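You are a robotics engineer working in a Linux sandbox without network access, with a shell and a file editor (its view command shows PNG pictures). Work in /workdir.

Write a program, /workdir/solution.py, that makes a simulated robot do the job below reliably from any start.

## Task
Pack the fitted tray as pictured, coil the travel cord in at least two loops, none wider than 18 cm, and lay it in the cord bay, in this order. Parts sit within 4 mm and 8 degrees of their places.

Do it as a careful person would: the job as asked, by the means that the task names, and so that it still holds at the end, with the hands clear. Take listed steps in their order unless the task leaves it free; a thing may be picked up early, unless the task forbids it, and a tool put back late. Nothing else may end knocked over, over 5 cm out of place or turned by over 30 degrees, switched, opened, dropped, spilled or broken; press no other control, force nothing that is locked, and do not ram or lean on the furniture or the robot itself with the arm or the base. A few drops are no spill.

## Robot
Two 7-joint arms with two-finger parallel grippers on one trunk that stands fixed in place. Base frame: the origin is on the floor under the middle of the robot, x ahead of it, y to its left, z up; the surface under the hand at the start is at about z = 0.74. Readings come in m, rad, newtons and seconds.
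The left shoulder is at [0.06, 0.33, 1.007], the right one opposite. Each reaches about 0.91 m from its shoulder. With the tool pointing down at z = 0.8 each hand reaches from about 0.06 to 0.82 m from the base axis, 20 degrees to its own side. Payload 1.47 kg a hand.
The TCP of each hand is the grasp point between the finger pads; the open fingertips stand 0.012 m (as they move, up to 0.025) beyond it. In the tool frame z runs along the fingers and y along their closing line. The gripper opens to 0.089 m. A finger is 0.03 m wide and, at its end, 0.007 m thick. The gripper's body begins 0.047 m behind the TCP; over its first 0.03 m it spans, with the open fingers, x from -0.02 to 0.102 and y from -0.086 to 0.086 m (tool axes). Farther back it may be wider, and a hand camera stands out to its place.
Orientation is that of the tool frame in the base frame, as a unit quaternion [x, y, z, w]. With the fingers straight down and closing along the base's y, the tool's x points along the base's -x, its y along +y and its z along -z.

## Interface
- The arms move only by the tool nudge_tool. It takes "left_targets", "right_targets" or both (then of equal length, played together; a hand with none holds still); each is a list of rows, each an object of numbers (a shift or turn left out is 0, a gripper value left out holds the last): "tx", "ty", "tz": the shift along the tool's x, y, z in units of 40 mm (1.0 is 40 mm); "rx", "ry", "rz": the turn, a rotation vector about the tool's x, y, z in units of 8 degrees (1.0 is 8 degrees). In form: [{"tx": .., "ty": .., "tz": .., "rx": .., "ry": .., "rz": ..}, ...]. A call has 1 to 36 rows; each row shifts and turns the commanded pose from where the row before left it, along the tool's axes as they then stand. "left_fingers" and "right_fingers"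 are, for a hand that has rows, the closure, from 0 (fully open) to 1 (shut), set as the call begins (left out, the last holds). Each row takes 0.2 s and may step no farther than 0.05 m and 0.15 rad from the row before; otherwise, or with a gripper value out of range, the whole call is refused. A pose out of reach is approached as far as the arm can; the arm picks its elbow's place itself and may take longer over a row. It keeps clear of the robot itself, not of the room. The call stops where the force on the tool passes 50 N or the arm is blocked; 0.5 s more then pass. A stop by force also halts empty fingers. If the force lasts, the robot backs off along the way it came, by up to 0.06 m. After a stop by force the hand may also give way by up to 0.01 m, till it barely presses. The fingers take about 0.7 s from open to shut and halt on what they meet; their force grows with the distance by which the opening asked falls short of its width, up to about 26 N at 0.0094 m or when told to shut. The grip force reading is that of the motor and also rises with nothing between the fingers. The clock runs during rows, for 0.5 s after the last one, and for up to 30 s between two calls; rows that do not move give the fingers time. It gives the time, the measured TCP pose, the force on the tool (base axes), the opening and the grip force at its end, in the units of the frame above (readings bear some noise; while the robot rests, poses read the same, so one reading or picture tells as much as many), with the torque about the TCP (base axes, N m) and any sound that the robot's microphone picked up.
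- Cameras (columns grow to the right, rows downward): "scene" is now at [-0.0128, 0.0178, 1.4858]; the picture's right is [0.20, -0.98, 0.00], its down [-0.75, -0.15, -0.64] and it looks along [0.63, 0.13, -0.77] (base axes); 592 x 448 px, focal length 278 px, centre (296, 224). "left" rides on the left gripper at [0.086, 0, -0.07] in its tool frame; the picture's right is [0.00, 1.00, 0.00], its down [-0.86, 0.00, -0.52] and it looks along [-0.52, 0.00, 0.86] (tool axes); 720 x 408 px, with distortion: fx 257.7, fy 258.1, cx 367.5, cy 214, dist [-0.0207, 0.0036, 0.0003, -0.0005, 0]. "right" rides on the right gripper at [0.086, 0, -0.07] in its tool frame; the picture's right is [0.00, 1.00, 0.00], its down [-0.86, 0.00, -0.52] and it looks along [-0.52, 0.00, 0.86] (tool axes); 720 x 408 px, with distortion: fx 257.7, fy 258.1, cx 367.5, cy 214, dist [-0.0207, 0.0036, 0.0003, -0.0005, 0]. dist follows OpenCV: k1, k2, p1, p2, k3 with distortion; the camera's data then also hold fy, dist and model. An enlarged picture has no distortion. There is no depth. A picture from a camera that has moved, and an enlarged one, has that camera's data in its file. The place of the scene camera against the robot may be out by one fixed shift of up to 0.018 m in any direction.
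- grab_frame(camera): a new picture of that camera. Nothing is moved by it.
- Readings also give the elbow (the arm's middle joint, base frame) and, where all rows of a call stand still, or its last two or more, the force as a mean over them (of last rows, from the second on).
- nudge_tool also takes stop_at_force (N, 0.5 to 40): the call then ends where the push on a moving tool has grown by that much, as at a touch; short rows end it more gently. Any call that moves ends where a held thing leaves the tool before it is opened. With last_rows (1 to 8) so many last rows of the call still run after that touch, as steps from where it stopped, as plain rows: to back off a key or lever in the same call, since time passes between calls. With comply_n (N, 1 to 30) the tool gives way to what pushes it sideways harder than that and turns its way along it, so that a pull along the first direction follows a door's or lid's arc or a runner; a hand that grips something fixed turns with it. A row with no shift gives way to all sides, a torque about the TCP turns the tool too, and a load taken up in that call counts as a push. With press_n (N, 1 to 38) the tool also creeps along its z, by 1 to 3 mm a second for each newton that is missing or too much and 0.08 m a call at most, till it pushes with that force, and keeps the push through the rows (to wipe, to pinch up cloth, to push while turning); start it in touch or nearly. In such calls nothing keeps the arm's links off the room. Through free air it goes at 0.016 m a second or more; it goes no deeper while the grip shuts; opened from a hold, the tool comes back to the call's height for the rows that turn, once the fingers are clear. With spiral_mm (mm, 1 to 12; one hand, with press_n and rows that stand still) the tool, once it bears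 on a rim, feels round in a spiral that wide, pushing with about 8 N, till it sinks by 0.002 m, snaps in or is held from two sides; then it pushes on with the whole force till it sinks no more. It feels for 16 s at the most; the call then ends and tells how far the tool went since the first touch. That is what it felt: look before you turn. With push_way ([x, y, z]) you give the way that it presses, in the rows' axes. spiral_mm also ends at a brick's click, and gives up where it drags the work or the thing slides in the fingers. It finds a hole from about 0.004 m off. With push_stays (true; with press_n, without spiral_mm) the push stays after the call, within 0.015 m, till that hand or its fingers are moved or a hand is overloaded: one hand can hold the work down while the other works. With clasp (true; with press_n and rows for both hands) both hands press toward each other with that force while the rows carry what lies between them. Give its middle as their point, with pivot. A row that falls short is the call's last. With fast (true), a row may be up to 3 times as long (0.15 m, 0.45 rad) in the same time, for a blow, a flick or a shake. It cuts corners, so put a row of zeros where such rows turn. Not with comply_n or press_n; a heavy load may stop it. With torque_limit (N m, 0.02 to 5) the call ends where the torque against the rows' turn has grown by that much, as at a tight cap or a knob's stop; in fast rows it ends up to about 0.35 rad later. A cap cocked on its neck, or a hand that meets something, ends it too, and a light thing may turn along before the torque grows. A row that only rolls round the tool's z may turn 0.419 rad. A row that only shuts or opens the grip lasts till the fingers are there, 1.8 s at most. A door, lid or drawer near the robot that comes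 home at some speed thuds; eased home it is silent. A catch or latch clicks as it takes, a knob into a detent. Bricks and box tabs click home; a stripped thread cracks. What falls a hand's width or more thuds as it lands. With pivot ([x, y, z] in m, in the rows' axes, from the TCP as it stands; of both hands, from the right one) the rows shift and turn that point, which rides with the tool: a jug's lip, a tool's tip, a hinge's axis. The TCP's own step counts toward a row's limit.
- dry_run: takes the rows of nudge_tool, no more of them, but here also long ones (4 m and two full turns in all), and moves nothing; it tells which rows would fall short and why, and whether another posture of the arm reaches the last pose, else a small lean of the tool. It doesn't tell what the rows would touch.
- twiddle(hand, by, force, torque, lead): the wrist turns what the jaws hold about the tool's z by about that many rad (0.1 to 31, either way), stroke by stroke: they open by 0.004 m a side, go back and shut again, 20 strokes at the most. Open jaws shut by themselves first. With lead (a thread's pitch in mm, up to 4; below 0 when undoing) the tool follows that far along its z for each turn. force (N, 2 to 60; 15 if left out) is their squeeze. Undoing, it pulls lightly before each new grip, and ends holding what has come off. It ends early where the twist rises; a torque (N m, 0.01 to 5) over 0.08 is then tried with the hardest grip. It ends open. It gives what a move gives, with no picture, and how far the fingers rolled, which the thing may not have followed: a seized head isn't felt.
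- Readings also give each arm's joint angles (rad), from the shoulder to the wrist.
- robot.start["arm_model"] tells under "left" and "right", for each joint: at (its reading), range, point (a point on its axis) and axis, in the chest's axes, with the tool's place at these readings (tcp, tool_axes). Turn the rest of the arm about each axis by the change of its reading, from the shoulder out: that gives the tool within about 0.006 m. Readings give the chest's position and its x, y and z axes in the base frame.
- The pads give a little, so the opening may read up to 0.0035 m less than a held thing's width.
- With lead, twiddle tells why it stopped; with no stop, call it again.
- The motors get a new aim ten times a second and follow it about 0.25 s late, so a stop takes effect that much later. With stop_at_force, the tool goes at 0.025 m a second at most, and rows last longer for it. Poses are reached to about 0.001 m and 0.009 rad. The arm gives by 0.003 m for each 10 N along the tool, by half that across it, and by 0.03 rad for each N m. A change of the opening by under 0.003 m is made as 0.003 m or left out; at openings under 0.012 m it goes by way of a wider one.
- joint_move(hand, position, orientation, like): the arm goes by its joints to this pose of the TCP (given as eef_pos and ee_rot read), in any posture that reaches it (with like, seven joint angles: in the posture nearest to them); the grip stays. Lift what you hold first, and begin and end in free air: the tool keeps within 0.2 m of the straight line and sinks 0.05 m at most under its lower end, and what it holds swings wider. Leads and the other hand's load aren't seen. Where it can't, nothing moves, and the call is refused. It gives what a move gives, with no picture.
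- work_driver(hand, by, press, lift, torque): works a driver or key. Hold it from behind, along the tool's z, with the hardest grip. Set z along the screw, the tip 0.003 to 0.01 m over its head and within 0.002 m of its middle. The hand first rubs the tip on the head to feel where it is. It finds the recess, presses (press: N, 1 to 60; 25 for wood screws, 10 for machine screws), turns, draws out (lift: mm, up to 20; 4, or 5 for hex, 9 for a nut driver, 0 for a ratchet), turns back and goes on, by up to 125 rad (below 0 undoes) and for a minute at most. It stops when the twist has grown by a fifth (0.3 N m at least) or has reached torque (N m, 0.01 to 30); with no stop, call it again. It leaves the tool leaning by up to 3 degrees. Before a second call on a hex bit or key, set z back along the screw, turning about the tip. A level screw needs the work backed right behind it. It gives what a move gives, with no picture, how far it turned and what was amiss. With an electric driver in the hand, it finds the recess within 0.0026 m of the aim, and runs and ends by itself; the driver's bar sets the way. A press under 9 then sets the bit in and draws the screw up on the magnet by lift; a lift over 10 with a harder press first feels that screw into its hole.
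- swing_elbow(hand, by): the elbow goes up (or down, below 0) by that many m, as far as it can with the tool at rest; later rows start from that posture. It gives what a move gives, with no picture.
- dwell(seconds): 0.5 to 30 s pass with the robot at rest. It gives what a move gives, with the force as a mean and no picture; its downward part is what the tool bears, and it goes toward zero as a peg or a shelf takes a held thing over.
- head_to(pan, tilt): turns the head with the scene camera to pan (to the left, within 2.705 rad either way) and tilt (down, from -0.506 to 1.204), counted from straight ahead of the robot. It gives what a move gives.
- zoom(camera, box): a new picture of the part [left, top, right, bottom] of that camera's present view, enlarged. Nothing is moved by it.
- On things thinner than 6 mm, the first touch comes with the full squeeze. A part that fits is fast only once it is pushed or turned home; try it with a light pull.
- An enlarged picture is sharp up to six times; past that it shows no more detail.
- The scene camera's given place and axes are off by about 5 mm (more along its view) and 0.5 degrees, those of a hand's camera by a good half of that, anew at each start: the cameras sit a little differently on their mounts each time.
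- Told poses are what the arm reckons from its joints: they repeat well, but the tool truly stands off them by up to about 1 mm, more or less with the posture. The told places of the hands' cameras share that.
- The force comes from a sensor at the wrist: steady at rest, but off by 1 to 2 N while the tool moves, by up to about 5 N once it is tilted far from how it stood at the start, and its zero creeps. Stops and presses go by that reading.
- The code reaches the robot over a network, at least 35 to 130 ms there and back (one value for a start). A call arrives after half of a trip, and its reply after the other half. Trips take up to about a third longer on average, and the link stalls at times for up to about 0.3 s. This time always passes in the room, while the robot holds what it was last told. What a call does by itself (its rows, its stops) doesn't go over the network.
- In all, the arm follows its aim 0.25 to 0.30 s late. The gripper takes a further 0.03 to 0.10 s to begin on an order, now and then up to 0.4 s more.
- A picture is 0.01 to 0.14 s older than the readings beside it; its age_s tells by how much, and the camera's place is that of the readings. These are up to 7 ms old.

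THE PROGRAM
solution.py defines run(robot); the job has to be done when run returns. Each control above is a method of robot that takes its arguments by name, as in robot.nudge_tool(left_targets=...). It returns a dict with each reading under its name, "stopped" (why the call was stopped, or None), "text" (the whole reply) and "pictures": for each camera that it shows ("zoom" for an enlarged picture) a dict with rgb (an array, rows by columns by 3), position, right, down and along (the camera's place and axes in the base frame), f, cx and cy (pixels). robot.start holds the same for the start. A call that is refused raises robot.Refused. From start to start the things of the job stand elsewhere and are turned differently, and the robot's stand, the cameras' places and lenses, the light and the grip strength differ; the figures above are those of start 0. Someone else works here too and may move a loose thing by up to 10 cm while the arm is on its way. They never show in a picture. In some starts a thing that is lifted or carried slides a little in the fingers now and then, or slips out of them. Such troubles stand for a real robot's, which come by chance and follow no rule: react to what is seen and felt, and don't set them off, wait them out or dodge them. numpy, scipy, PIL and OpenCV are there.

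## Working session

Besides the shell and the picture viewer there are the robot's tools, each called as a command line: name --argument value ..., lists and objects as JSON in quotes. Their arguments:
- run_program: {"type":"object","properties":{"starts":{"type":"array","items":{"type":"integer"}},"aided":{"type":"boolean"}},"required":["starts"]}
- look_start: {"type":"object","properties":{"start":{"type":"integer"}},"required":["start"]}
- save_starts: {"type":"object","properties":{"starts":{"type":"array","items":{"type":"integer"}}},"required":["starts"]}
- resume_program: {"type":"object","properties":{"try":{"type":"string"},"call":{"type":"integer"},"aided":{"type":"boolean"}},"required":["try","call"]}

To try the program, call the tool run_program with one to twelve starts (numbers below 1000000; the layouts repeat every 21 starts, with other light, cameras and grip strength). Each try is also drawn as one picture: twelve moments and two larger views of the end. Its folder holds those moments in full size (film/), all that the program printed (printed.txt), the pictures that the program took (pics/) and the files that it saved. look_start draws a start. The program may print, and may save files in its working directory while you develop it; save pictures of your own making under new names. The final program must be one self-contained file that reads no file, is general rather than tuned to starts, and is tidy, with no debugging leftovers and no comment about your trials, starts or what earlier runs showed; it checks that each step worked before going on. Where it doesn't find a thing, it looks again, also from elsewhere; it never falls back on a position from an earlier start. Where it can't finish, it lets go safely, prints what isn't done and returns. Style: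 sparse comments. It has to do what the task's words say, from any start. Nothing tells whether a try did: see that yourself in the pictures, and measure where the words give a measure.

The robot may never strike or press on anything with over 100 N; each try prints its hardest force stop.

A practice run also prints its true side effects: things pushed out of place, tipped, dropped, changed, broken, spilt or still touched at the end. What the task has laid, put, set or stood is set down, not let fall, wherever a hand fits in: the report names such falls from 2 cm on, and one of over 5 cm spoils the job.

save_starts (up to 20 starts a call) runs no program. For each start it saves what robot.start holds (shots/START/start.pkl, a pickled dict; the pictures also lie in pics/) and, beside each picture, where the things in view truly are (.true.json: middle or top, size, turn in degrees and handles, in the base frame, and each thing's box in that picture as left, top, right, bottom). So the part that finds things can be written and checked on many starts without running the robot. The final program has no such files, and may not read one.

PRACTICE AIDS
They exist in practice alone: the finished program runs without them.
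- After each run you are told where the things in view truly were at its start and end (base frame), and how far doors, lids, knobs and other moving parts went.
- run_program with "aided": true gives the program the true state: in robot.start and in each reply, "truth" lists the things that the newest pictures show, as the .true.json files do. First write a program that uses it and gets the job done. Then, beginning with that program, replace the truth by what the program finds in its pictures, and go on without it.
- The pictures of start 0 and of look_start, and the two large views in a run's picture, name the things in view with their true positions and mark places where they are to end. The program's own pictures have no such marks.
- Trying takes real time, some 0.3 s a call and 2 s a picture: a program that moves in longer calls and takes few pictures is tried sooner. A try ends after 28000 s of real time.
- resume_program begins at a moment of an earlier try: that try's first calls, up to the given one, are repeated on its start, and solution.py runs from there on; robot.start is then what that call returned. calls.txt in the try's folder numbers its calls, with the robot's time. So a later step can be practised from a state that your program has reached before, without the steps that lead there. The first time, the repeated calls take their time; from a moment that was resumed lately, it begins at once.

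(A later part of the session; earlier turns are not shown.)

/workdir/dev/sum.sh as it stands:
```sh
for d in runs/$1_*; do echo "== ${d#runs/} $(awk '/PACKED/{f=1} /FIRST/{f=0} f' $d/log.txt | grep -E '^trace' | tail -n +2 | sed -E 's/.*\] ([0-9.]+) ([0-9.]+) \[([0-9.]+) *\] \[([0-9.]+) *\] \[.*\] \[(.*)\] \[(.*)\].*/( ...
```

run_program --starts '[45,63,61,43,46,37,44,67,69,50,52,54]' --aided true

```text
start 45: the program ran to its end; ended at 1276 s after 650 calls; force stops 0; side effects: none; picture: runs/064_start45/film.png
truly, at the start (base frame, m): blue travel dryer middle [0.781, 0.403, 0.761], turned -92.0 degrees; diffuser bowl middle [0.731, -0.362, 0.768], turned 95.0 degrees; styling nozzle middle [0.595, -0.205, 0.767], turned -115.0 degrees; plug adapter middle [0.934, -0.312, 0.76], turned 179.0 degrees; heat spray middle [0.594, -0.291, 0.775], turned -167.0 degrees; round brush middle [0.814, -0.281, 0.755], turned -91.0 degrees; heat spray cap middle [0.565, -0.367, 0.752], turned 139.0 degrees; travel cord middle [0.561, 0.208, 0.743]; cord bay top [0.636, -0.038, 0.745], turned -90.0 degrees; travel dryer plug middle [0.515, -0.273, 0.748], turned -180.0 degrees; fitted tray middle [0.675, 0.06, 0.762], turned -90.0 degrees; lint filter middle [0.55, -0.49, 0.749], turned -90.0 degrees; motor carrier middle [0.65, -0.48, 0.752], turned -90.0 degrees
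truly, at the end (base frame, m): blue travel dryer middle [0.648, 0.143, 0.781], turned -89.0 degrees; diffuser bowl middle [0.691, 0.105, 0.773], turned 97.0 degrees; styling nozzle middle [0.766, 0.21, 0.772], turned -89.0 degrees; plug adapter middle [0.768, 0.143, 0.765], turned -89.0 degrees; heat spray middle [0.771, 0.086, 0.78], turned -135.0 degrees; round brush middle [0.771, -0.037, 0.761], turned -88.0 degrees; heat spray cap middle [0.771, 0.086, 0.807], turned 142.0 degrees; travel cord middle [0.651, -0.03, 0.758]; cord bay top [0.646, -0.044, 0.745], turned -88.0 degrees; lint filter middle [0.55, -0.49, 0.749], turned -90.0 degrees; filter cap middle [0.55, -0.58, 0.752], turned -90.0 degrees
Stopped because the cord is not seen in two small loops. Not done: cord

start 63: the program ran to its end; ended at 989 s after 619 calls; force stops 0; side effects: none; picture: runs/064_start63/film.png
truly, at the start (base frame, m): blue travel dryer middle [0.731, 0.453, 0.761], turned -92.0 degrees; diffuser bowl middle [0.6, -0.26, 0.768], turned -70.0 degrees; styling nozzle middle [0.854, -0.149, 0.767], turned 129.0 degrees; plug adapter middle [0.645, -0.136, 0.76], turned -63.0 degrees; heat spray middle [0.748, -0.352, 0.775], turned 129.0 degrees; round brush middle [0.758, -0.195, 0.755], turned -85.0 degrees; heat spray cap middle [0.511, -0.308, 0.752], turned -66.0 degrees; travel cord middle [0.511, 0.258, 0.743]; cord bay top [0.586, 0.012, 0.745], turned -90.0 degrees; travel dryer plug middle [0.465, -0.223, 0.748], turned -180.0 degrees; lint filter middle [0.5, -0.44, 0.749], turned -90.0 degrees; motor carrier middle [0.6, -0.43, 0.752], turned -90.0 degrees; fitted tray middle [0.625, 0.11, 0.762], turned -90.0 degrees; filter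 cap middle [0.5, -0.53, 0.752], turned -90.0 degrees
truly, at the end (base frame, m): blue travel dryer middle [0.598, 0.197, 0.781], turned -88.0 degrees; diffuser bowl middle [0.637, 0.158, 0.773], turned -55.0 degrees; styling nozzle middle [0.717, 0.26, 0.772], turned 89.0 degrees; plug adapter middle [0.716, 0.195, 0.765], turned -90.0 degrees; heat spray middle [0.717, 0.138, 0.78], turned -156.0 degrees; round brush middle [0.712, 0.014, 0.76], turned -91.0 degrees; heat spray cap middle [0.717, 0.138, 0.807], turned -50.0 degrees; travel cord middle [0.514, -0.07, 0.767]; cord bay top [0.587, 0.012, 0.745], turned -90.0 degrees; lint filter middle [0.5, -0.44, 0.749], turned -90.0 degrees; filter cap middle [0.5, -0.53, 0.752], turned -90.0 degrees; motor carrier middle [0.6, -0.43, 0.752], turned -90.0 degrees; travel dryer plug middle [0.42, 0.012, 0.752], turned 116.0 degrees; fan rotor middle [0.6, -0.53, 0.753], turned -90.0 degrees
Stopped because the fingers do not get the cord's first stretch. Not done: cord

start 61: the program ran to its end; ended at 1390 s after 736 calls; force stops 0; side effects: none; picture: runs/064_start61/film.png
truly, at the start (base frame, m): blue travel dryer middle [0.781, 0.403, 0.761], turned -92.0 degrees; diffuser bowl middle [0.713, -0.306, 0.768], turned -70.0 degrees; styling nozzle middle [0.658, -0.204, 0.767], turned -78.0 degrees; plug adapter middle [0.882, -0.173, 0.76], turned -19.0 degrees; heat spray middle [0.595, -0.349, 0.775], turned 21.0 degrees; round brush middle [0.83, -0.288, 0.755], turned -105.0 degrees; heat spray cap middle [0.754, -0.433, 0.752], turned 81.0 degrees; travel cord middle [0.561, 0.207, 0.743]; cord bay top [0.636, -0.038, 0.745], turned -90.0 degrees; travel dryer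 plug middle [0.514, -0.273, 0.748], turned -180.0 degrees; lint filter middle [0.55, -0.49, 0.749], turned -90.0 degrees; motor carrier middle [0.65, -0.48, 0.752], turned -90.0 degrees; mica sleeve middle [0.75, -0.49, 0.771], turned -90.0 degrees; filter cap middle [0.55, -0.58, 0.752], turned -90.0 degrees; fan rotor middle [0.65, -0.58, 0.753], turned -90.0 degrees; heater coil middle [0.75, -0.58, 0.769], turned -90.0 degrees
truly, at the end (base frame, m): blue travel dryer middle [0.653, 0.148, 0.781], turned -88.0 degrees; diffuser bowl middle [0.695, 0.108, 0.773], turned -52.0 degrees; styling nozzle middle [0.771, 0.213, 0.772], turned -89.0 degrees; plug adapter middle [0.774, 0.147, 0.765], turned -87.0 degrees; heat spray middle [0.777, 0.09, 0.78], turned 24.0 degrees; round brush middle [0.778, -0.034, 0.76], turned -88.0 degrees; heat spray cap middle [0.777, 0.09, 0.807], turned 67.0 degrees; travel cord middle [0.653, -0.028, 0.759]; cord bay top [0.652, -0.041, 0.745], turned -88.0 degrees; lint filter middle [0.55, -0.49, 0.749], turned -90.0 degrees; filter cap middle [0.55, -0.58, 0.752], turned -90.0 degrees
the cord runs under the dryer
Stopped because a strand still lies on the bay's wall. Not done: cord

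start 43: the program ran to its end; ended at 773 s after 429 calls; force stops 0; side effects: none; picture: runs/064_start43/film.png
truly, at the start (base frame, m): blue travel dryer middle [0.731, 0.453, 0.761], turned -92.0 degrees; diffuser bowl middle [0.622, -0.186, 0.768], turned -131.0 degrees; styling nozzle middle [0.857, -0.168, 0.767], turned 81.0 degrees; plug adapter middle [0.474, -0.304, 0.76], turned -165.0 degrees; heat spray middle [0.68, -0.355, 0.775], turned -170.0 degrees; round brush middle [0.755, -0.218, 0.755], turned -90.0 degrees; heat spray cap middle [0.633, -0.273, 0.752], turned 91.0 degrees; travel cord middle [0.511, 0.258, 0.743]; cord bay top [0.586, 0.012, 0.745], turned -90.0 degrees; filter cap middle [0.5, -0.53, 0.752], turned -90.0 degrees; lint filter middle [0.5, -0.44, 0.749], turned -90.0 degrees; outlet grille middle [0.495, -0.85, 0.749], turned -90.0 degrees; fan rotor middle [0.6, -0.53, 0.753], turned -90.0 degrees; fitted tray middle [0.625, 0.11, 0.762], turned -90.0 degrees; motor carrier middle [0.6, -0.43, 0.752], turned -90.0 degrees
truly, at the end (base frame, m): blue travel dryer middle [0.597, 0.198, 0.781], turned -88.0 degrees; diffuser bowl middle [0.636, 0.158, 0.773], turned -116.0 degrees; styling nozzle middle [0.716, 0.26, 0.772], turned 88.0 degrees; plug adapter middle [0.716, 0.194, 0.765], turned -90.0 degrees; heat spray middle [0.715, 0.137, 0.78], turned -111.0 degrees; round brush middle [0.71, 0.013, 0.76], turned -90.0 degrees; heat spray cap middle [0.715, 0.137, 0.807], turned 121.0 degrees; travel cord middle [0.577, 0.005, 0.754]; cord bay top [0.586, 0.012, 0.745], turned -90.0 degrees; lint filter middle [0.5, -0.44, 0.749], turned -90.0 degrees; filter cap middle [0.5, -0.53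, 0.752], turned -90.0 degrees; motor carrier middle [0.6, -0.43, 0.752], turned -90.0 degrees; fan rotor middle [0.6, -0.53, 0.753], turned -90.0 degrees
The tray is packed and the cord is coiled in its bay.

start 46: the program ran to its end; ended at 787 s after 460 calls; force stops 0; side effects: none; picture: runs/064_start46/film.png
truly, at the start (base frame, m): blue travel dryer middle [0.781, 0.403, 0.761], turned -92.0 degrees; diffuser bowl middle [0.88, -0.361, 0.768], turned -34.0 degrees; styling nozzle middle [0.568, -0.386, 0.767], turned -30.0 degrees; plug adapter middle [0.682, -0.306, 0.76], turned -17.0 degrees; heat spray middle [0.744, -0.415, 0.775], turned -62.0 degrees; round brush middle [0.748, -0.27, 0.755], turned -91.0 degrees; heat spray cap middle [0.588, -0.256, 0.752], turned -99.0 degrees; travel cord middle [0.561, 0.208, 0.743]; cord bay top [0.636, -0.038, 0.745], turned -90.0 degrees; travel dryer plug middle [0.515, -0.273, 0.748], turned -180.0 degrees; fitted tray middle [0.675, 0.06, 0.762], turned -90.0 degrees; lint filter middle [0.55, -0.49, 0.749], turned -90.0 degrees
truly, at the end (base frame, m): blue travel dryer middle [0.646, 0.153, 0.781], turned -88.0 degrees; diffuser bowl middle [0.685, 0.113, 0.773], turned -4.0 degrees; styling nozzle middle [0.764, 0.215, 0.772], turned -89.0 degrees; plug adapter middle [0.765, 0.15, 0.765], turned -90.0 degrees; heat spray middle [0.765, 0.092, 0.78], turned -3.0 degrees; round brush middle [0.759, -0.031, 0.76], turned -90.0 degrees; heat spray cap middle [0.765, 0.092, 0.807], turned -99.0 degrees; travel cord middle [0.627, -0.037, 0.754]; cord bay top [0.636, -0.034, 0.745], turned -90.0 degrees; lint filter middle [0.55, -0.49, 0.749], turned -90.0 degrees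; filter cap middle [0.55, -0.58, 0.752], turned -90.0 degrees
The tray is packed and the cord is coiled in its bay.

start 37: the program ran to its end; ended at 816 s after 449 calls; force stops 0; side effects: none; picture: runs/064_start37/film.png
truly, at the start (base frame, m): blue travel dryer middle [0.731, 0.403, 0.761], turned -92.0 degrees; diffuser bowl middle [0.849, -0.205, 0.768], turned -71.0 degrees; styling nozzle middle [0.407, -0.372, 0.767], turned -173.0 degrees; plug adapter middle [0.572, -0.27, 0.76], turned -60.0 degrees; heat spray middle [0.68, -0.224, 0.775], turned 29.0 degrees; round brush middle [0.759, -0.255, 0.755], turned -90.0 degrees; heat spray cap middle [0.812, -0.332, 0.752], turned 171.0 degrees; travel cord middle [0.511, 0.208, 0.743]; cord bay top [0.586, -0.038, 0.745], turned -90.0 degrees; fitted tray middle [0.625, 0.06, 0.762], turned -90.0 degrees; filter cap middle [0.5, -0.58, 0.752], turned -90.0 degrees; lint filter middle [0.5, -0.49, 0.749], turned -90.0 degrees
truly, at the end (base frame, m): blue travel dryer middle [0.593, 0.151, 0.781], turned -91.0 degrees; diffuser bowl middle [0.632, 0.107, 0.773], turned -71.0 degrees; styling nozzle middle [0.713, 0.209, 0.772], turned -91.0 degrees; plug adapter middle [0.712, 0.144, 0.765], turned -91.0 degrees; heat spray middle [0.713, 0.087, 0.78], turned 59.0 degrees; round brush middle [0.708, -0.037, 0.761], turned -91.0 degrees; heat spray cap middle [0.713, 0.087, 0.807], turned -175.0 degrees; travel cord middle [0.572, -0.042, 0.753]; cord bay top [0.582, -0.038, 0.745], turned -90.0 degrees; lint filter middle [0.5, -0.49, 0.749], turned -90.0 degrees; filter cap middle [0.5, -0.58, 0.752], turned -90.0 degrees; motor carrier middle [0.6, -0.48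, 0.752], turned -90.0 degrees; fan rotor middle [0.6, -0.58, 0.753], turned -90.0 degrees
The tray is packed and the cord is coiled in its bay.

start 44: the program ran to its end; ended at 1334 s after 710 calls; force stops 0; side effects: none; picture: runs/064_start44/film.png
truly, at the start (base frame, m): blue travel dryer middle [0.731, 0.403, 0.761], turned -92.0 degrees; diffuser bowl middle [0.557, -0.265, 0.768], turned -88.0 degrees; styling nozzle middle [0.661, -0.195, 0.767], turned -99.0 degrees; plug adapter middle [0.889, -0.184, 0.76], turned 78.0 degrees; heat spray middle [0.707, -0.405, 0.775], turned -59.0 degrees; round brush middle [0.737, -0.246, 0.755], turned -88.0 degrees; heat spray cap middle [0.797, -0.196, 0.752], turned 58.0 degrees; travel cord middle [0.511, 0.208, 0.743]; cord bay top [0.586, -0.038, 0.745], turned -90.0 degrees; travel dryer plug middle [0.465, -0.273, 0.748], turned -180.0 degrees; fitted tray middle [0.625, 0.06, 0.762], turned -90.0 degrees; lint filter middle [0.5, -0.49, 0.749], turned -90.0 degrees
truly, at the end (base frame, m): blue travel dryer middle [0.595, 0.15, 0.781], turned -90.0 degrees; diffuser bowl middle [0.638, 0.107, 0.773], turned -88.0 degrees; styling nozzle middle [0.716, 0.21, 0.772], turned -89.0 degrees; plug adapter middle [0.716, 0.145, 0.765], turned 90.0 degrees; heat spray middle [0.717, 0.087, 0.78], turned 31.0 degrees; round brush middle [0.712, -0.038, 0.761], turned -90.0 degrees; heat spray cap middle [0.717, 0.087, 0.807], turned 73.0 degrees; travel cord middle [0.584, -0.05, 0.757]; cord bay top [0.588, -0.039, 0.745], turned -90.0 degrees; lint filter middle [0.5, -0.49, 0.749], turned -90.0 degrees; filter cap middle [0.5, -0.58, 0.752], turned -90.0 degrees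; motor carrier middle [0.6, -0.48, 0.752], turned -90.0 degrees; fan rotor middle [0.6, -0.58, 0.753], turned -90.0 degrees
The tray is packed and the cord is coiled in its bay.

start 67: the program ran to its end; ended at 883 s after 520 calls; force stops 0; side effects: none; picture: runs/064_start67/film.png
truly, at the start (base frame, m): blue travel dryer middle [0.781, 0.403, 0.761], turned -92.0 degrees; diffuser bowl middle [0.88, -0.361, 0.768], turned -34.0 degrees; styling nozzle middle [0.568, -0.386, 0.767], turned -30.0 degrees; plug adapter middle [0.682, -0.306, 0.76], turned -17.0 degrees; heat spray middle [0.744, -0.415, 0.775], turned -62.0 degrees; round brush middle [0.748, -0.27, 0.755], turned -91.0 degrees; heat spray cap middle [0.588, -0.256, 0.752], turned -99.0 degrees; travel cord middle [0.561, 0.208, 0.743]; cord bay top [0.636, -0.038, 0.745], turned -90.0 degrees; travel dryer plug middle [0.515, -0.273, 0.748], turned -180.0 degrees; motor carrier middle [0.65, -0.48, 0.752], turned -90.0 degrees; lint filter middle [0.55, -0.49, 0.749], turned -90.0 degrees; mica sleeve middle [0.75, -0.49, 0.771], turned -90.0 degrees; filter cap middle [0.55, -0.58, 0.752], turned -90.0 degrees; fan rotor middle [0.65, -0.58, 0.753], turned -90.0 degrees; heater coil middle [0.75, -0.58, 0.769], turned -90.0 degrees
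truly, at the end (base frame, m): blue travel dryer middle [0.647, 0.151, 0.781], turned -90.0 degrees; diffuser bowl middle [0.687, 0.109, 0.773], turned -4.0 degrees; styling nozzle middle [0.766, 0.211, 0.772], turned -89.0 degrees; plug adapter middle [0.766, 0.146, 0.765], turned -90.0 degrees; heat spray middle [0.766, 0.089, 0.78], turned -61.0 degrees; round brush middle [0.762, -0.034, 0.76], turned -90.0 degrees; heat spray cap middle [0.766, 0.089, 0.807], turned -69.0 degrees; travel cord middle [0.625, -0.045, 0.753]; cord bay top [0.636, -0.037, 0.745], turned -90.0 degrees; lint filter middle [0.55, -0.49, 0.749], turned -90.0 degrees; filter cap middle [0.55, -0.58, 0.752], turned -90.0 degrees
The tray is packed and the cord is coiled in its bay.

start 69: the program ran to its end; ended at 870 s after 469 calls; force stops 0; side effects: none; picture: runs/064_start69/film.png
truly, at the start (base frame, m): blue travel dryer middle [0.731, 0.453, 0.761], turned -92.0 degrees; diffuser bowl middle [0.549, -0.151, 0.768], turned -70.0 degrees; styling nozzle middle [0.921, -0.183, 0.767], turned -130.0 degrees; plug adapter middle [0.396, -0.276, 0.76], turned 6.0 degrees; heat spray middle [0.603, -0.252, 0.775], turned 179.0 degrees; round brush middle [0.754, -0.233, 0.755], turned -89.0 degrees; heat spray cap middle [0.623, -0.361, 0.752], turned -149.0 degrees; travel cord middle [0.511, 0.258, 0.743]; cord bay top [0.586, 0.012, 0.745], turned -90.0 degrees; travel dryer plug middle [0.465, -0.223, 0.748], turned -180.0 degrees; motor carrier middle [0.6, -0.43, 0.752], turned -90.0 degrees; lint filter middle [0.5, -0.44, 0.749], turned -90.0 degrees; mica sleeve middle [0.7, -0.44, 0.771], turned -90.0 degrees; fitted tray middle [0.625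, 0.11, 0.762], turned -90.0 degrees; fan rotor middle [0.6, -0.53, 0.753], turned -90.0 degrees; filter cap middle [0.5, -0.53, 0.752], turned -90.0 degrees
truly, at the end (base frame, m): blue travel dryer middle [0.596, 0.198, 0.781], turned -88.0 degrees; diffuser bowl middle [0.636, 0.157, 0.773], turned -70.0 degrees; styling nozzle middle [0.715, 0.259, 0.772], turned -91.0 degrees; plug adapter middle [0.715, 0.192, 0.765], turned 90.0 degrees; heat spray middle [0.715, 0.136, 0.78], turned -121.0 degrees; round brush middle [0.709, 0.011, 0.76], turned -91.0 degrees; heat spray cap middle [0.715, 0.136, 0.807], turned -164.0 degrees; travel cord middle [0.576, -0.002, 0.754]; cord bay top [0.586, 0.011, 0.745], turned -90.0 degrees; lint filter middle [0.5, -0.44, 0.749], turned -90.0 degrees; filter cap middle [0.5, -0.53, 0.752], turned -90.0 degrees; motor carrier middle [0.6, -0.43, 0.752], turned -90.0 degrees; fan rotor middle [0.6, -0.53, 0.753], turned -90.0 degrees
the nozzle has been moved
The tray is packed and the cord is coiled in its bay.

start 50: the program ran to its end; ended at 984 s after 562 calls; force stops 0; side effects: none; picture: runs/064_start50/film.png
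truly, at the start (base frame, m): blue travel dryer middle [0.731, 0.403, 0.761], turned -92.0 degrees; diffuser bowl middle [0.659, -0.245, 0.768], turned 88.0 degrees; styling nozzle middle [0.829, -0.227, 0.767], turned 167.0 degrees; plug adapter middle [0.547, -0.178, 0.76], turned -80.0 degrees; heat spray middle [0.556, -0.372, 0.775], turned -35.0 degrees; round brush middle [0.759, -0.255, 0.755], turned -90.0 degrees; heat spray cap middle [0.727, -0.39, 0.752], turned 15.0 degrees; travel cord middle [0.511, 0.208, 0.743]; cord bay top [0.586, -0.038, 0.745], turned -90.0 degrees; filter cap middle [0.5, -0.58, 0.752], turned -90.0 degrees; fitted tray middle [0.625, 0.06, 0.762], turned -90.0 degrees; lint filter middle [0.5, -0.49, 0.749], turned -90.0 degrees; fan rotor middle [0.6, -0.58, 0.753], turned -90.0 degrees; outlet grille middle [0.495, -0.9, 0.749], turned -90.0 degrees; motor carrier middle [0.6, -0.48, 0.752], turned -90.0 degrees; fan motor middle [0.59, -0.9, 0.771], turned -90.0 degrees
truly, at the end (base frame, m): blue travel dryer middle [0.596, 0.152, 0.781], turned -90.0 degrees; diffuser bowl middle [0.636, 0.112, 0.773], turned 88.0 degrees; styling nozzle middle [0.717, 0.214, 0.772], turned -89.0 degrees; plug adapter middle [0.716, 0.148, 0.765], turned -90.0 degrees; heat spray middle [0.717, 0.092, 0.78], turned -30.0 degrees; round brush middle [0.713, -0.031, 0.761], turned -90.0 degrees; heat spray cap middle [0.717, 0.092, 0.807], turned 77.0 degrees; travel cord middle [0.581, -0.033, 0.753]; cord bay top [0.589, -0.035, 0.745], turned -90.0 degrees; lint filter middle [0.5, -0.49, 0.749], turned -90.0 degrees; filter cap middle [0.5, -0.58, 0.752], turned -90.0 degrees; motor carrier middle [0.6, -0.48, 0.752], turned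 -90.0 degrees; fan rotor middle [0.6, -0.58, 0.753], turned -90.0 degrees
The tray is packed and the cord is coiled in its bay.

start 52: the program ran to its end; ended at 892 s after 473 calls; force stops 0; side effects: none; picture: runs/064_start52/film.png
truly, at the start (base frame, m): blue travel dryer middle [0.731, 0.453, 0.761], turned -92.0 degrees; diffuser bowl middle [0.618, -0.211, 0.768], turned 171.0 degrees; styling nozzle middle [0.914, -0.169, 0.767], turned -166.0 degrees; plug adapter middle [0.529, -0.276, 0.76], turned 6.0 degrees; heat spray middle [0.369, -0.21, 0.775], turned -81.0 degrees; round brush middle [0.736, -0.207, 0.755], turned -87.0 degrees; heat spray cap middle [0.544, -0.343, 0.752], turned -55.0 degrees; travel cord middle [0.511, 0.258, 0.743]; cord bay top [0.586, 0.012, 0.745], turned -90.0 degrees; travel dryer plug middle [0.465, -0.223, 0.748], turned -180.0 degrees; fitted tray middle [0.625, 0.11, 0.762], turned -90.0 degrees; lint filter middle [0.5, -0.44, 0.749], turned -90.0 degrees; motor carrier middle [0.6, -0.43, 0.752], turned -90.0 degrees
truly, at the end (base frame, m): blue travel dryer middle [0.595, 0.201, 0.781], turned -91.0 degrees; diffuser bowl middle [0.634, 0.158, 0.773], turned -175.0 degrees; styling nozzle middle [0.713, 0.258, 0.772], turned -92.0 degrees; plug adapter middle [0.713, 0.193, 0.765], turned 89.0 degrees; heat spray middle [0.713, 0.136, 0.78], turned -81.0 degrees; round brush middle [0.708, 0.013, 0.761], turned -91.0 degrees; heat spray cap middle [0.713, 0.136, 0.807], turned -27.0 degrees; travel cord middle [0.57, 0.004, 0.754]; cord bay top [0.582, 0.012, 0.745], turned -91.0 degrees; lint filter middle [0.5, -0.44, 0.749], turned -90.0 degrees; filter cap middle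 [0.5, -0.53, 0.752], turned -90.0 degrees; motor carrier middle [0.6, -0.43, 0.752], turned -90.0 degrees; fan rotor middle [0.6, -0.53, 0.753], turned -90.0 degrees
The tray is packed and the cord is coiled in its bay.

start 54: the program ran to its end; ended at 1208 s after 624 calls; force stops 0; side effects: none; picture: runs/064_start54/film.png
truly, at the start (base frame, m): blue travel dryer middle [0.731, 0.403, 0.761], turned -92.0 degrees; diffuser bowl middle [0.62, -0.274, 0.768], turned -87.0 degrees; styling nozzle middle [0.833, -0.231, 0.767], turned -122.0 degrees; plug adapter middle [0.457, -0.399, 0.76], turned 71.0 degrees; heat spray middle [0.573, -0.383, 0.775], turned 20.0 degrees; round brush middle [0.759, -0.227, 0.755], turned -92.0 degrees; heat spray cap middle [0.662, -0.194, 0.752], turned 82.0 degrees; travel cord middle [0.511, 0.208, 0.743]; cord bay top [0.586, -0.038, 0.745], turned -90.0 degrees; travel dryer plug middle [0.465, -0.273, 0.748], turned -180.0 degrees; fitted tray middle [0.625, 0.06, 0.762], turned -90.0 degrees; lint filter middle [0.5, -0.49, 0.749], turned -90.0 degrees; motor carrier middle [0.6, -0.48, 0.752], turned -90.0 degrees
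truly, at the end (base frame, m): blue travel dryer middle [0.597, 0.148, 0.781], turned -88.0 degrees; diffuser bowl middle [0.637, 0.109, 0.773], turned -87.0 degrees; styling nozzle middle [0.717, 0.211, 0.772], turned -91.0 degrees; plug adapter middle [0.717, 0.145, 0.765], turned 89.0 degrees; heat spray middle [0.716, 0.088, 0.78], turned 12.0 degrees; round brush middle [0.711, -0.034, 0.761], turned -90.0 degrees; heat spray cap middle [0.716, 0.088, 0.807], turned 81.0 degrees; travel cord middle [0.581, -0.054, 0.763]; cord bay top [0.587, -0.037, 0.745], turned -90.0 degrees; lint filter middle [0.5, -0.49, 0.749], turned -90.0 degrees; filter cap middle [0.5, -0.58, 0.752], turned -90.0 degrees; motor carrier middle [0.6, -0.48, 0.752], turned -90.0 degrees; fan rotor middle [0.6, -0.58, 0.753], turned -90.0 degrees
Stopped because the cord is not seen in two small loops. Not done: cord
```

```bash
cd /workdir && sh dev/sum.sh 064; grep -E 'traps\?|TROUBLE KIND' runs/064_*/log.txt
```

```text
== 064_start37 (f0.6269 t0.0639 a81.5) 
!KIND 2 #80 T405 60/10 ~47/21 ~47/14 ~47/15 S(-36,12) T404 44/22 ~44/18 L s0 C[2.26 o8] TUCK C[2.31 o0] 
== 064_start43 (f0.6249 t0.0639 a86.7) 
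!KIND 2 #80 T402 64/10 ~47/22 ~47/14 ~47/14 S(-39,12) T405 45/22 ~45/19 L s0 C[2.28 o0] 
== 064_start44 (f0.6269 t0.0639 a81.5) 
!KIND 1 #80 T406 46/27 ~49/24 S(-36,12) T403 84/11 ~84/14 ~80/27 ~84/15 80/19 ~77/21 66/27 ~77/15 ~84/9 ~73/21 L S(-39,12) T404 66/24 ~84/6 ~80/14 ~88/4 66/24 ~84/6 ~84/8 ~88/2 66/28 ~84/7 ~84/9 ~80/12 L S(-36,12) T404 66/22 ~84/7 ~77/14 ~88/3 66/28 ~77/15 ~88/5 ~88/6 66/27 ~84/7 ~77/13 ~88/3 L S(-36,12) T405 80/8 ~73/21 ~84/6 ~88/4 73/21 ~66/22 63/27 ~84/8 ~77/14 ~88/3 L S(-38,12) T403 77/19 ~88/5 ~73/26 ~88/5 80/18 ~88/4 ~88/4 ~88/5 73/27 ~88/5 ~88/4 ~88/4 L S(-43,12) T404 84/9 ~88/3 ~88/4 ~88/4 77/20 ~88/3 ~88/3
== 064_start45 (f0.6348 t0.0559 a86.7) 
!KIND 3 #90 T403 64/10 ~47/20 ~68/4 ~68/4 52/12 ~64/7 ~68/3 ~68/3 72/3 ~72/2 ~72/3 ~72/2 S(-36,12) T403 72/13 ~80/6 ~88/3 ~72/17 76/11 ~88/5 ~72/18 ~84/7 72/19 ~88/6 ~72/19 ~88/6 L s0 C[2.29 o25] DRAW C[2.25 o24] TUCK C[2.25 o24] DRAW C[2.22 o24] TUCK C[2.21 o23] DRAW C[2.18 o26] TUCK C[2.16 o23] DRAW C[2.16 o28] TUCK C[2.16 o27] DRAW C[2.12 o25] 
== 064_start46 (f0.6309 t0.0619 a85.2) 
!KIND 0 #85 T403 47/22 ~47/14 ~47/21 ~47/15 S(-37,12) T403 44/22 ~44/19 L s0 C[2.26 o0] 
== 064_start50 (f0.6209 t0.0659 a81.5) 
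!KIND 1 #95 T401 50/28 ~50/27 S(-43,13) T401 79/8 ~89/5 ~59/21 ~73/9 50/27 ~63/17 79/9 ~73/21 ~83/7 ~83/7 L S(-36,26) T399 43/27 ~43/28 L s0 C[2.33 o12] TUCK C[2.23 o1] 
== 064_start52 (f0.6269 t0.0679 a81.5) 
!KIND 0 #85 T406 43/28 ~47/27 S(-40,12) T404 47/8 ~43/28 ~43/25 L s0 C[2.29 o6] TUCK C[2.26 o0] 
== 064_start54 (f0.6269 t0.0639 a81.5) 
!KIND 1 #90 T404 47/26 ~69/4 ~69/4 ~69/3 47/25 ~69/3 ~69/3 ~69/3 72/4 ~72/4 ~72/3 ~72/4 S(-56,12) T407 45/25 ~45/25 L s0 C[2.19 o39] DRAW C[2.13 o24] TUCK C[2.09 o9] DRAW C[2.08 o20] TUCK C[2.15 o12] DRAW C[2.13 o18] TUCK C[2.09 o10] DRAW C[2.09 o15] TUCK C[1.91 o37] C[1.89 o38] 
== 064_start61 (f0.6269 t0.0639 a81.5) 
!KIND 1 #110 T404 47/21 ~73/4 ~47/21 ~47/18 S(-39,12) T405 84/16 ~79/18 84/14 ~77/20 ~79/19 77/21 ~77/20 L s0 C[2.29 o4] TUCK C[2.26 o3] TUCK C[2.23 o7] C[2.18 o8] DRAW C[2.26 o20] TUCK C[2.21 o13] TUCK C[2.22 o9] DRAW C[2.26 o12] TUCK C[2.22 o11] TUCK C[2.19 o8] DRAW C[2.22 o10] 
== 064_start63 (f0.6249 t0.0619 a91.7) 
!KIND 0 #80 T408 47/22 ~47/14 ~47/21 ~47/18 S(-36,12) T407 68/21 ~72/21 76/15 ~84/7 ~84/6 ~84/6 72/22 ~88/5 ~72/21 ~88/4 L S(-36,41) T407 44/21 ~40/21 L S(-37,42) T408 112/21 ~112/18 112/18 ~112/18 112/21 ~112/17 L s491 s415 s466 S(-36,12) T405 168/21 ~168/17 168/22 ~168/17 168/22 ~168/19 L S(-38,12) T408 216/21 ~220/19 220/19 ~220/20 220/20 ~220/21 L S(-41,12) T407 264/21 ~264/22 264/21 ~264/21 264/22 ~264/21 L S(-38,12) T408 335/21 ~335/18 335/19 ~335/21 ~335/19 335/19 ~335/19 L 
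== 064_start67 (f0.6229 t0.0659 a86.7) 
!KIND 3 #95 T408 50/27 ~43/28 S(-37,12) T41 43/28 ~43/25 L s0 C[2.29 o5] TUCK C[2.28 o0] 
== 064_start69 (f0.6289 t0.0619 a86.6) 
!KIND 3 #93 T404 47/27 ~52/3 ~52/3 ~52/3 S(-36,12) T406 47/17 ~44/28 ~44/24 L s0 C[2.29 o0] 
runs/064_start37/log.txt:traps? [] #80
runs/064_start37/log.txt:TROUBLE KIND 2 #80
runs/064_start43/log.txt:traps? [] #80
runs/064_start43/log.txt:TROUBLE KIND 2 #80
runs/064_start44/log.txt:traps? [] #80
runs/064_start44/log.txt:TROUBLE KIND 1 #80
runs/064_start45/log.txt:traps? [] #90
runs/064_start45/log.txt:TROUBLE KIND 3 #90
runs/064_start46/log.txt:traps? [] #85
runs/064_start46/log.txt:TROUBLE KIND 0 #85
runs/064_start50/log.txt:traps? [] #95
runs/064_start50/log.txt:TROUBLE KIND 1 #95
runs/064_start52/log.txt:traps? [] #85
runs/064_start52/log.txt:TROUBLE KIND 0 #85
runs/064_start54/log.txt:traps? [] #90
runs/064_start54/log.txt:TROUBLE KIND 1 #90
runs/064_start61/log.txt:traps? [61, 62, 63, 64, 65, 66, 170, 171, 172] #103
runs/064_start61/log.txt:traps? [] #110
runs/064_start61/log.txt:TROUBLE KIND 1 #110
runs/064_start63/log.txt:traps? [] #80
runs/064_start63/log.txt:TROUBLE KIND 0 #80
runs/064_start67/log.txt:traps? [] #95
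runs/064_start67/log.txt:TROUBLE KIND 3 #95
runs/064_start69/log.txt:traps? [] #93
runs/064_start69/log.txt:TROUBLE KIND 3 #93
```

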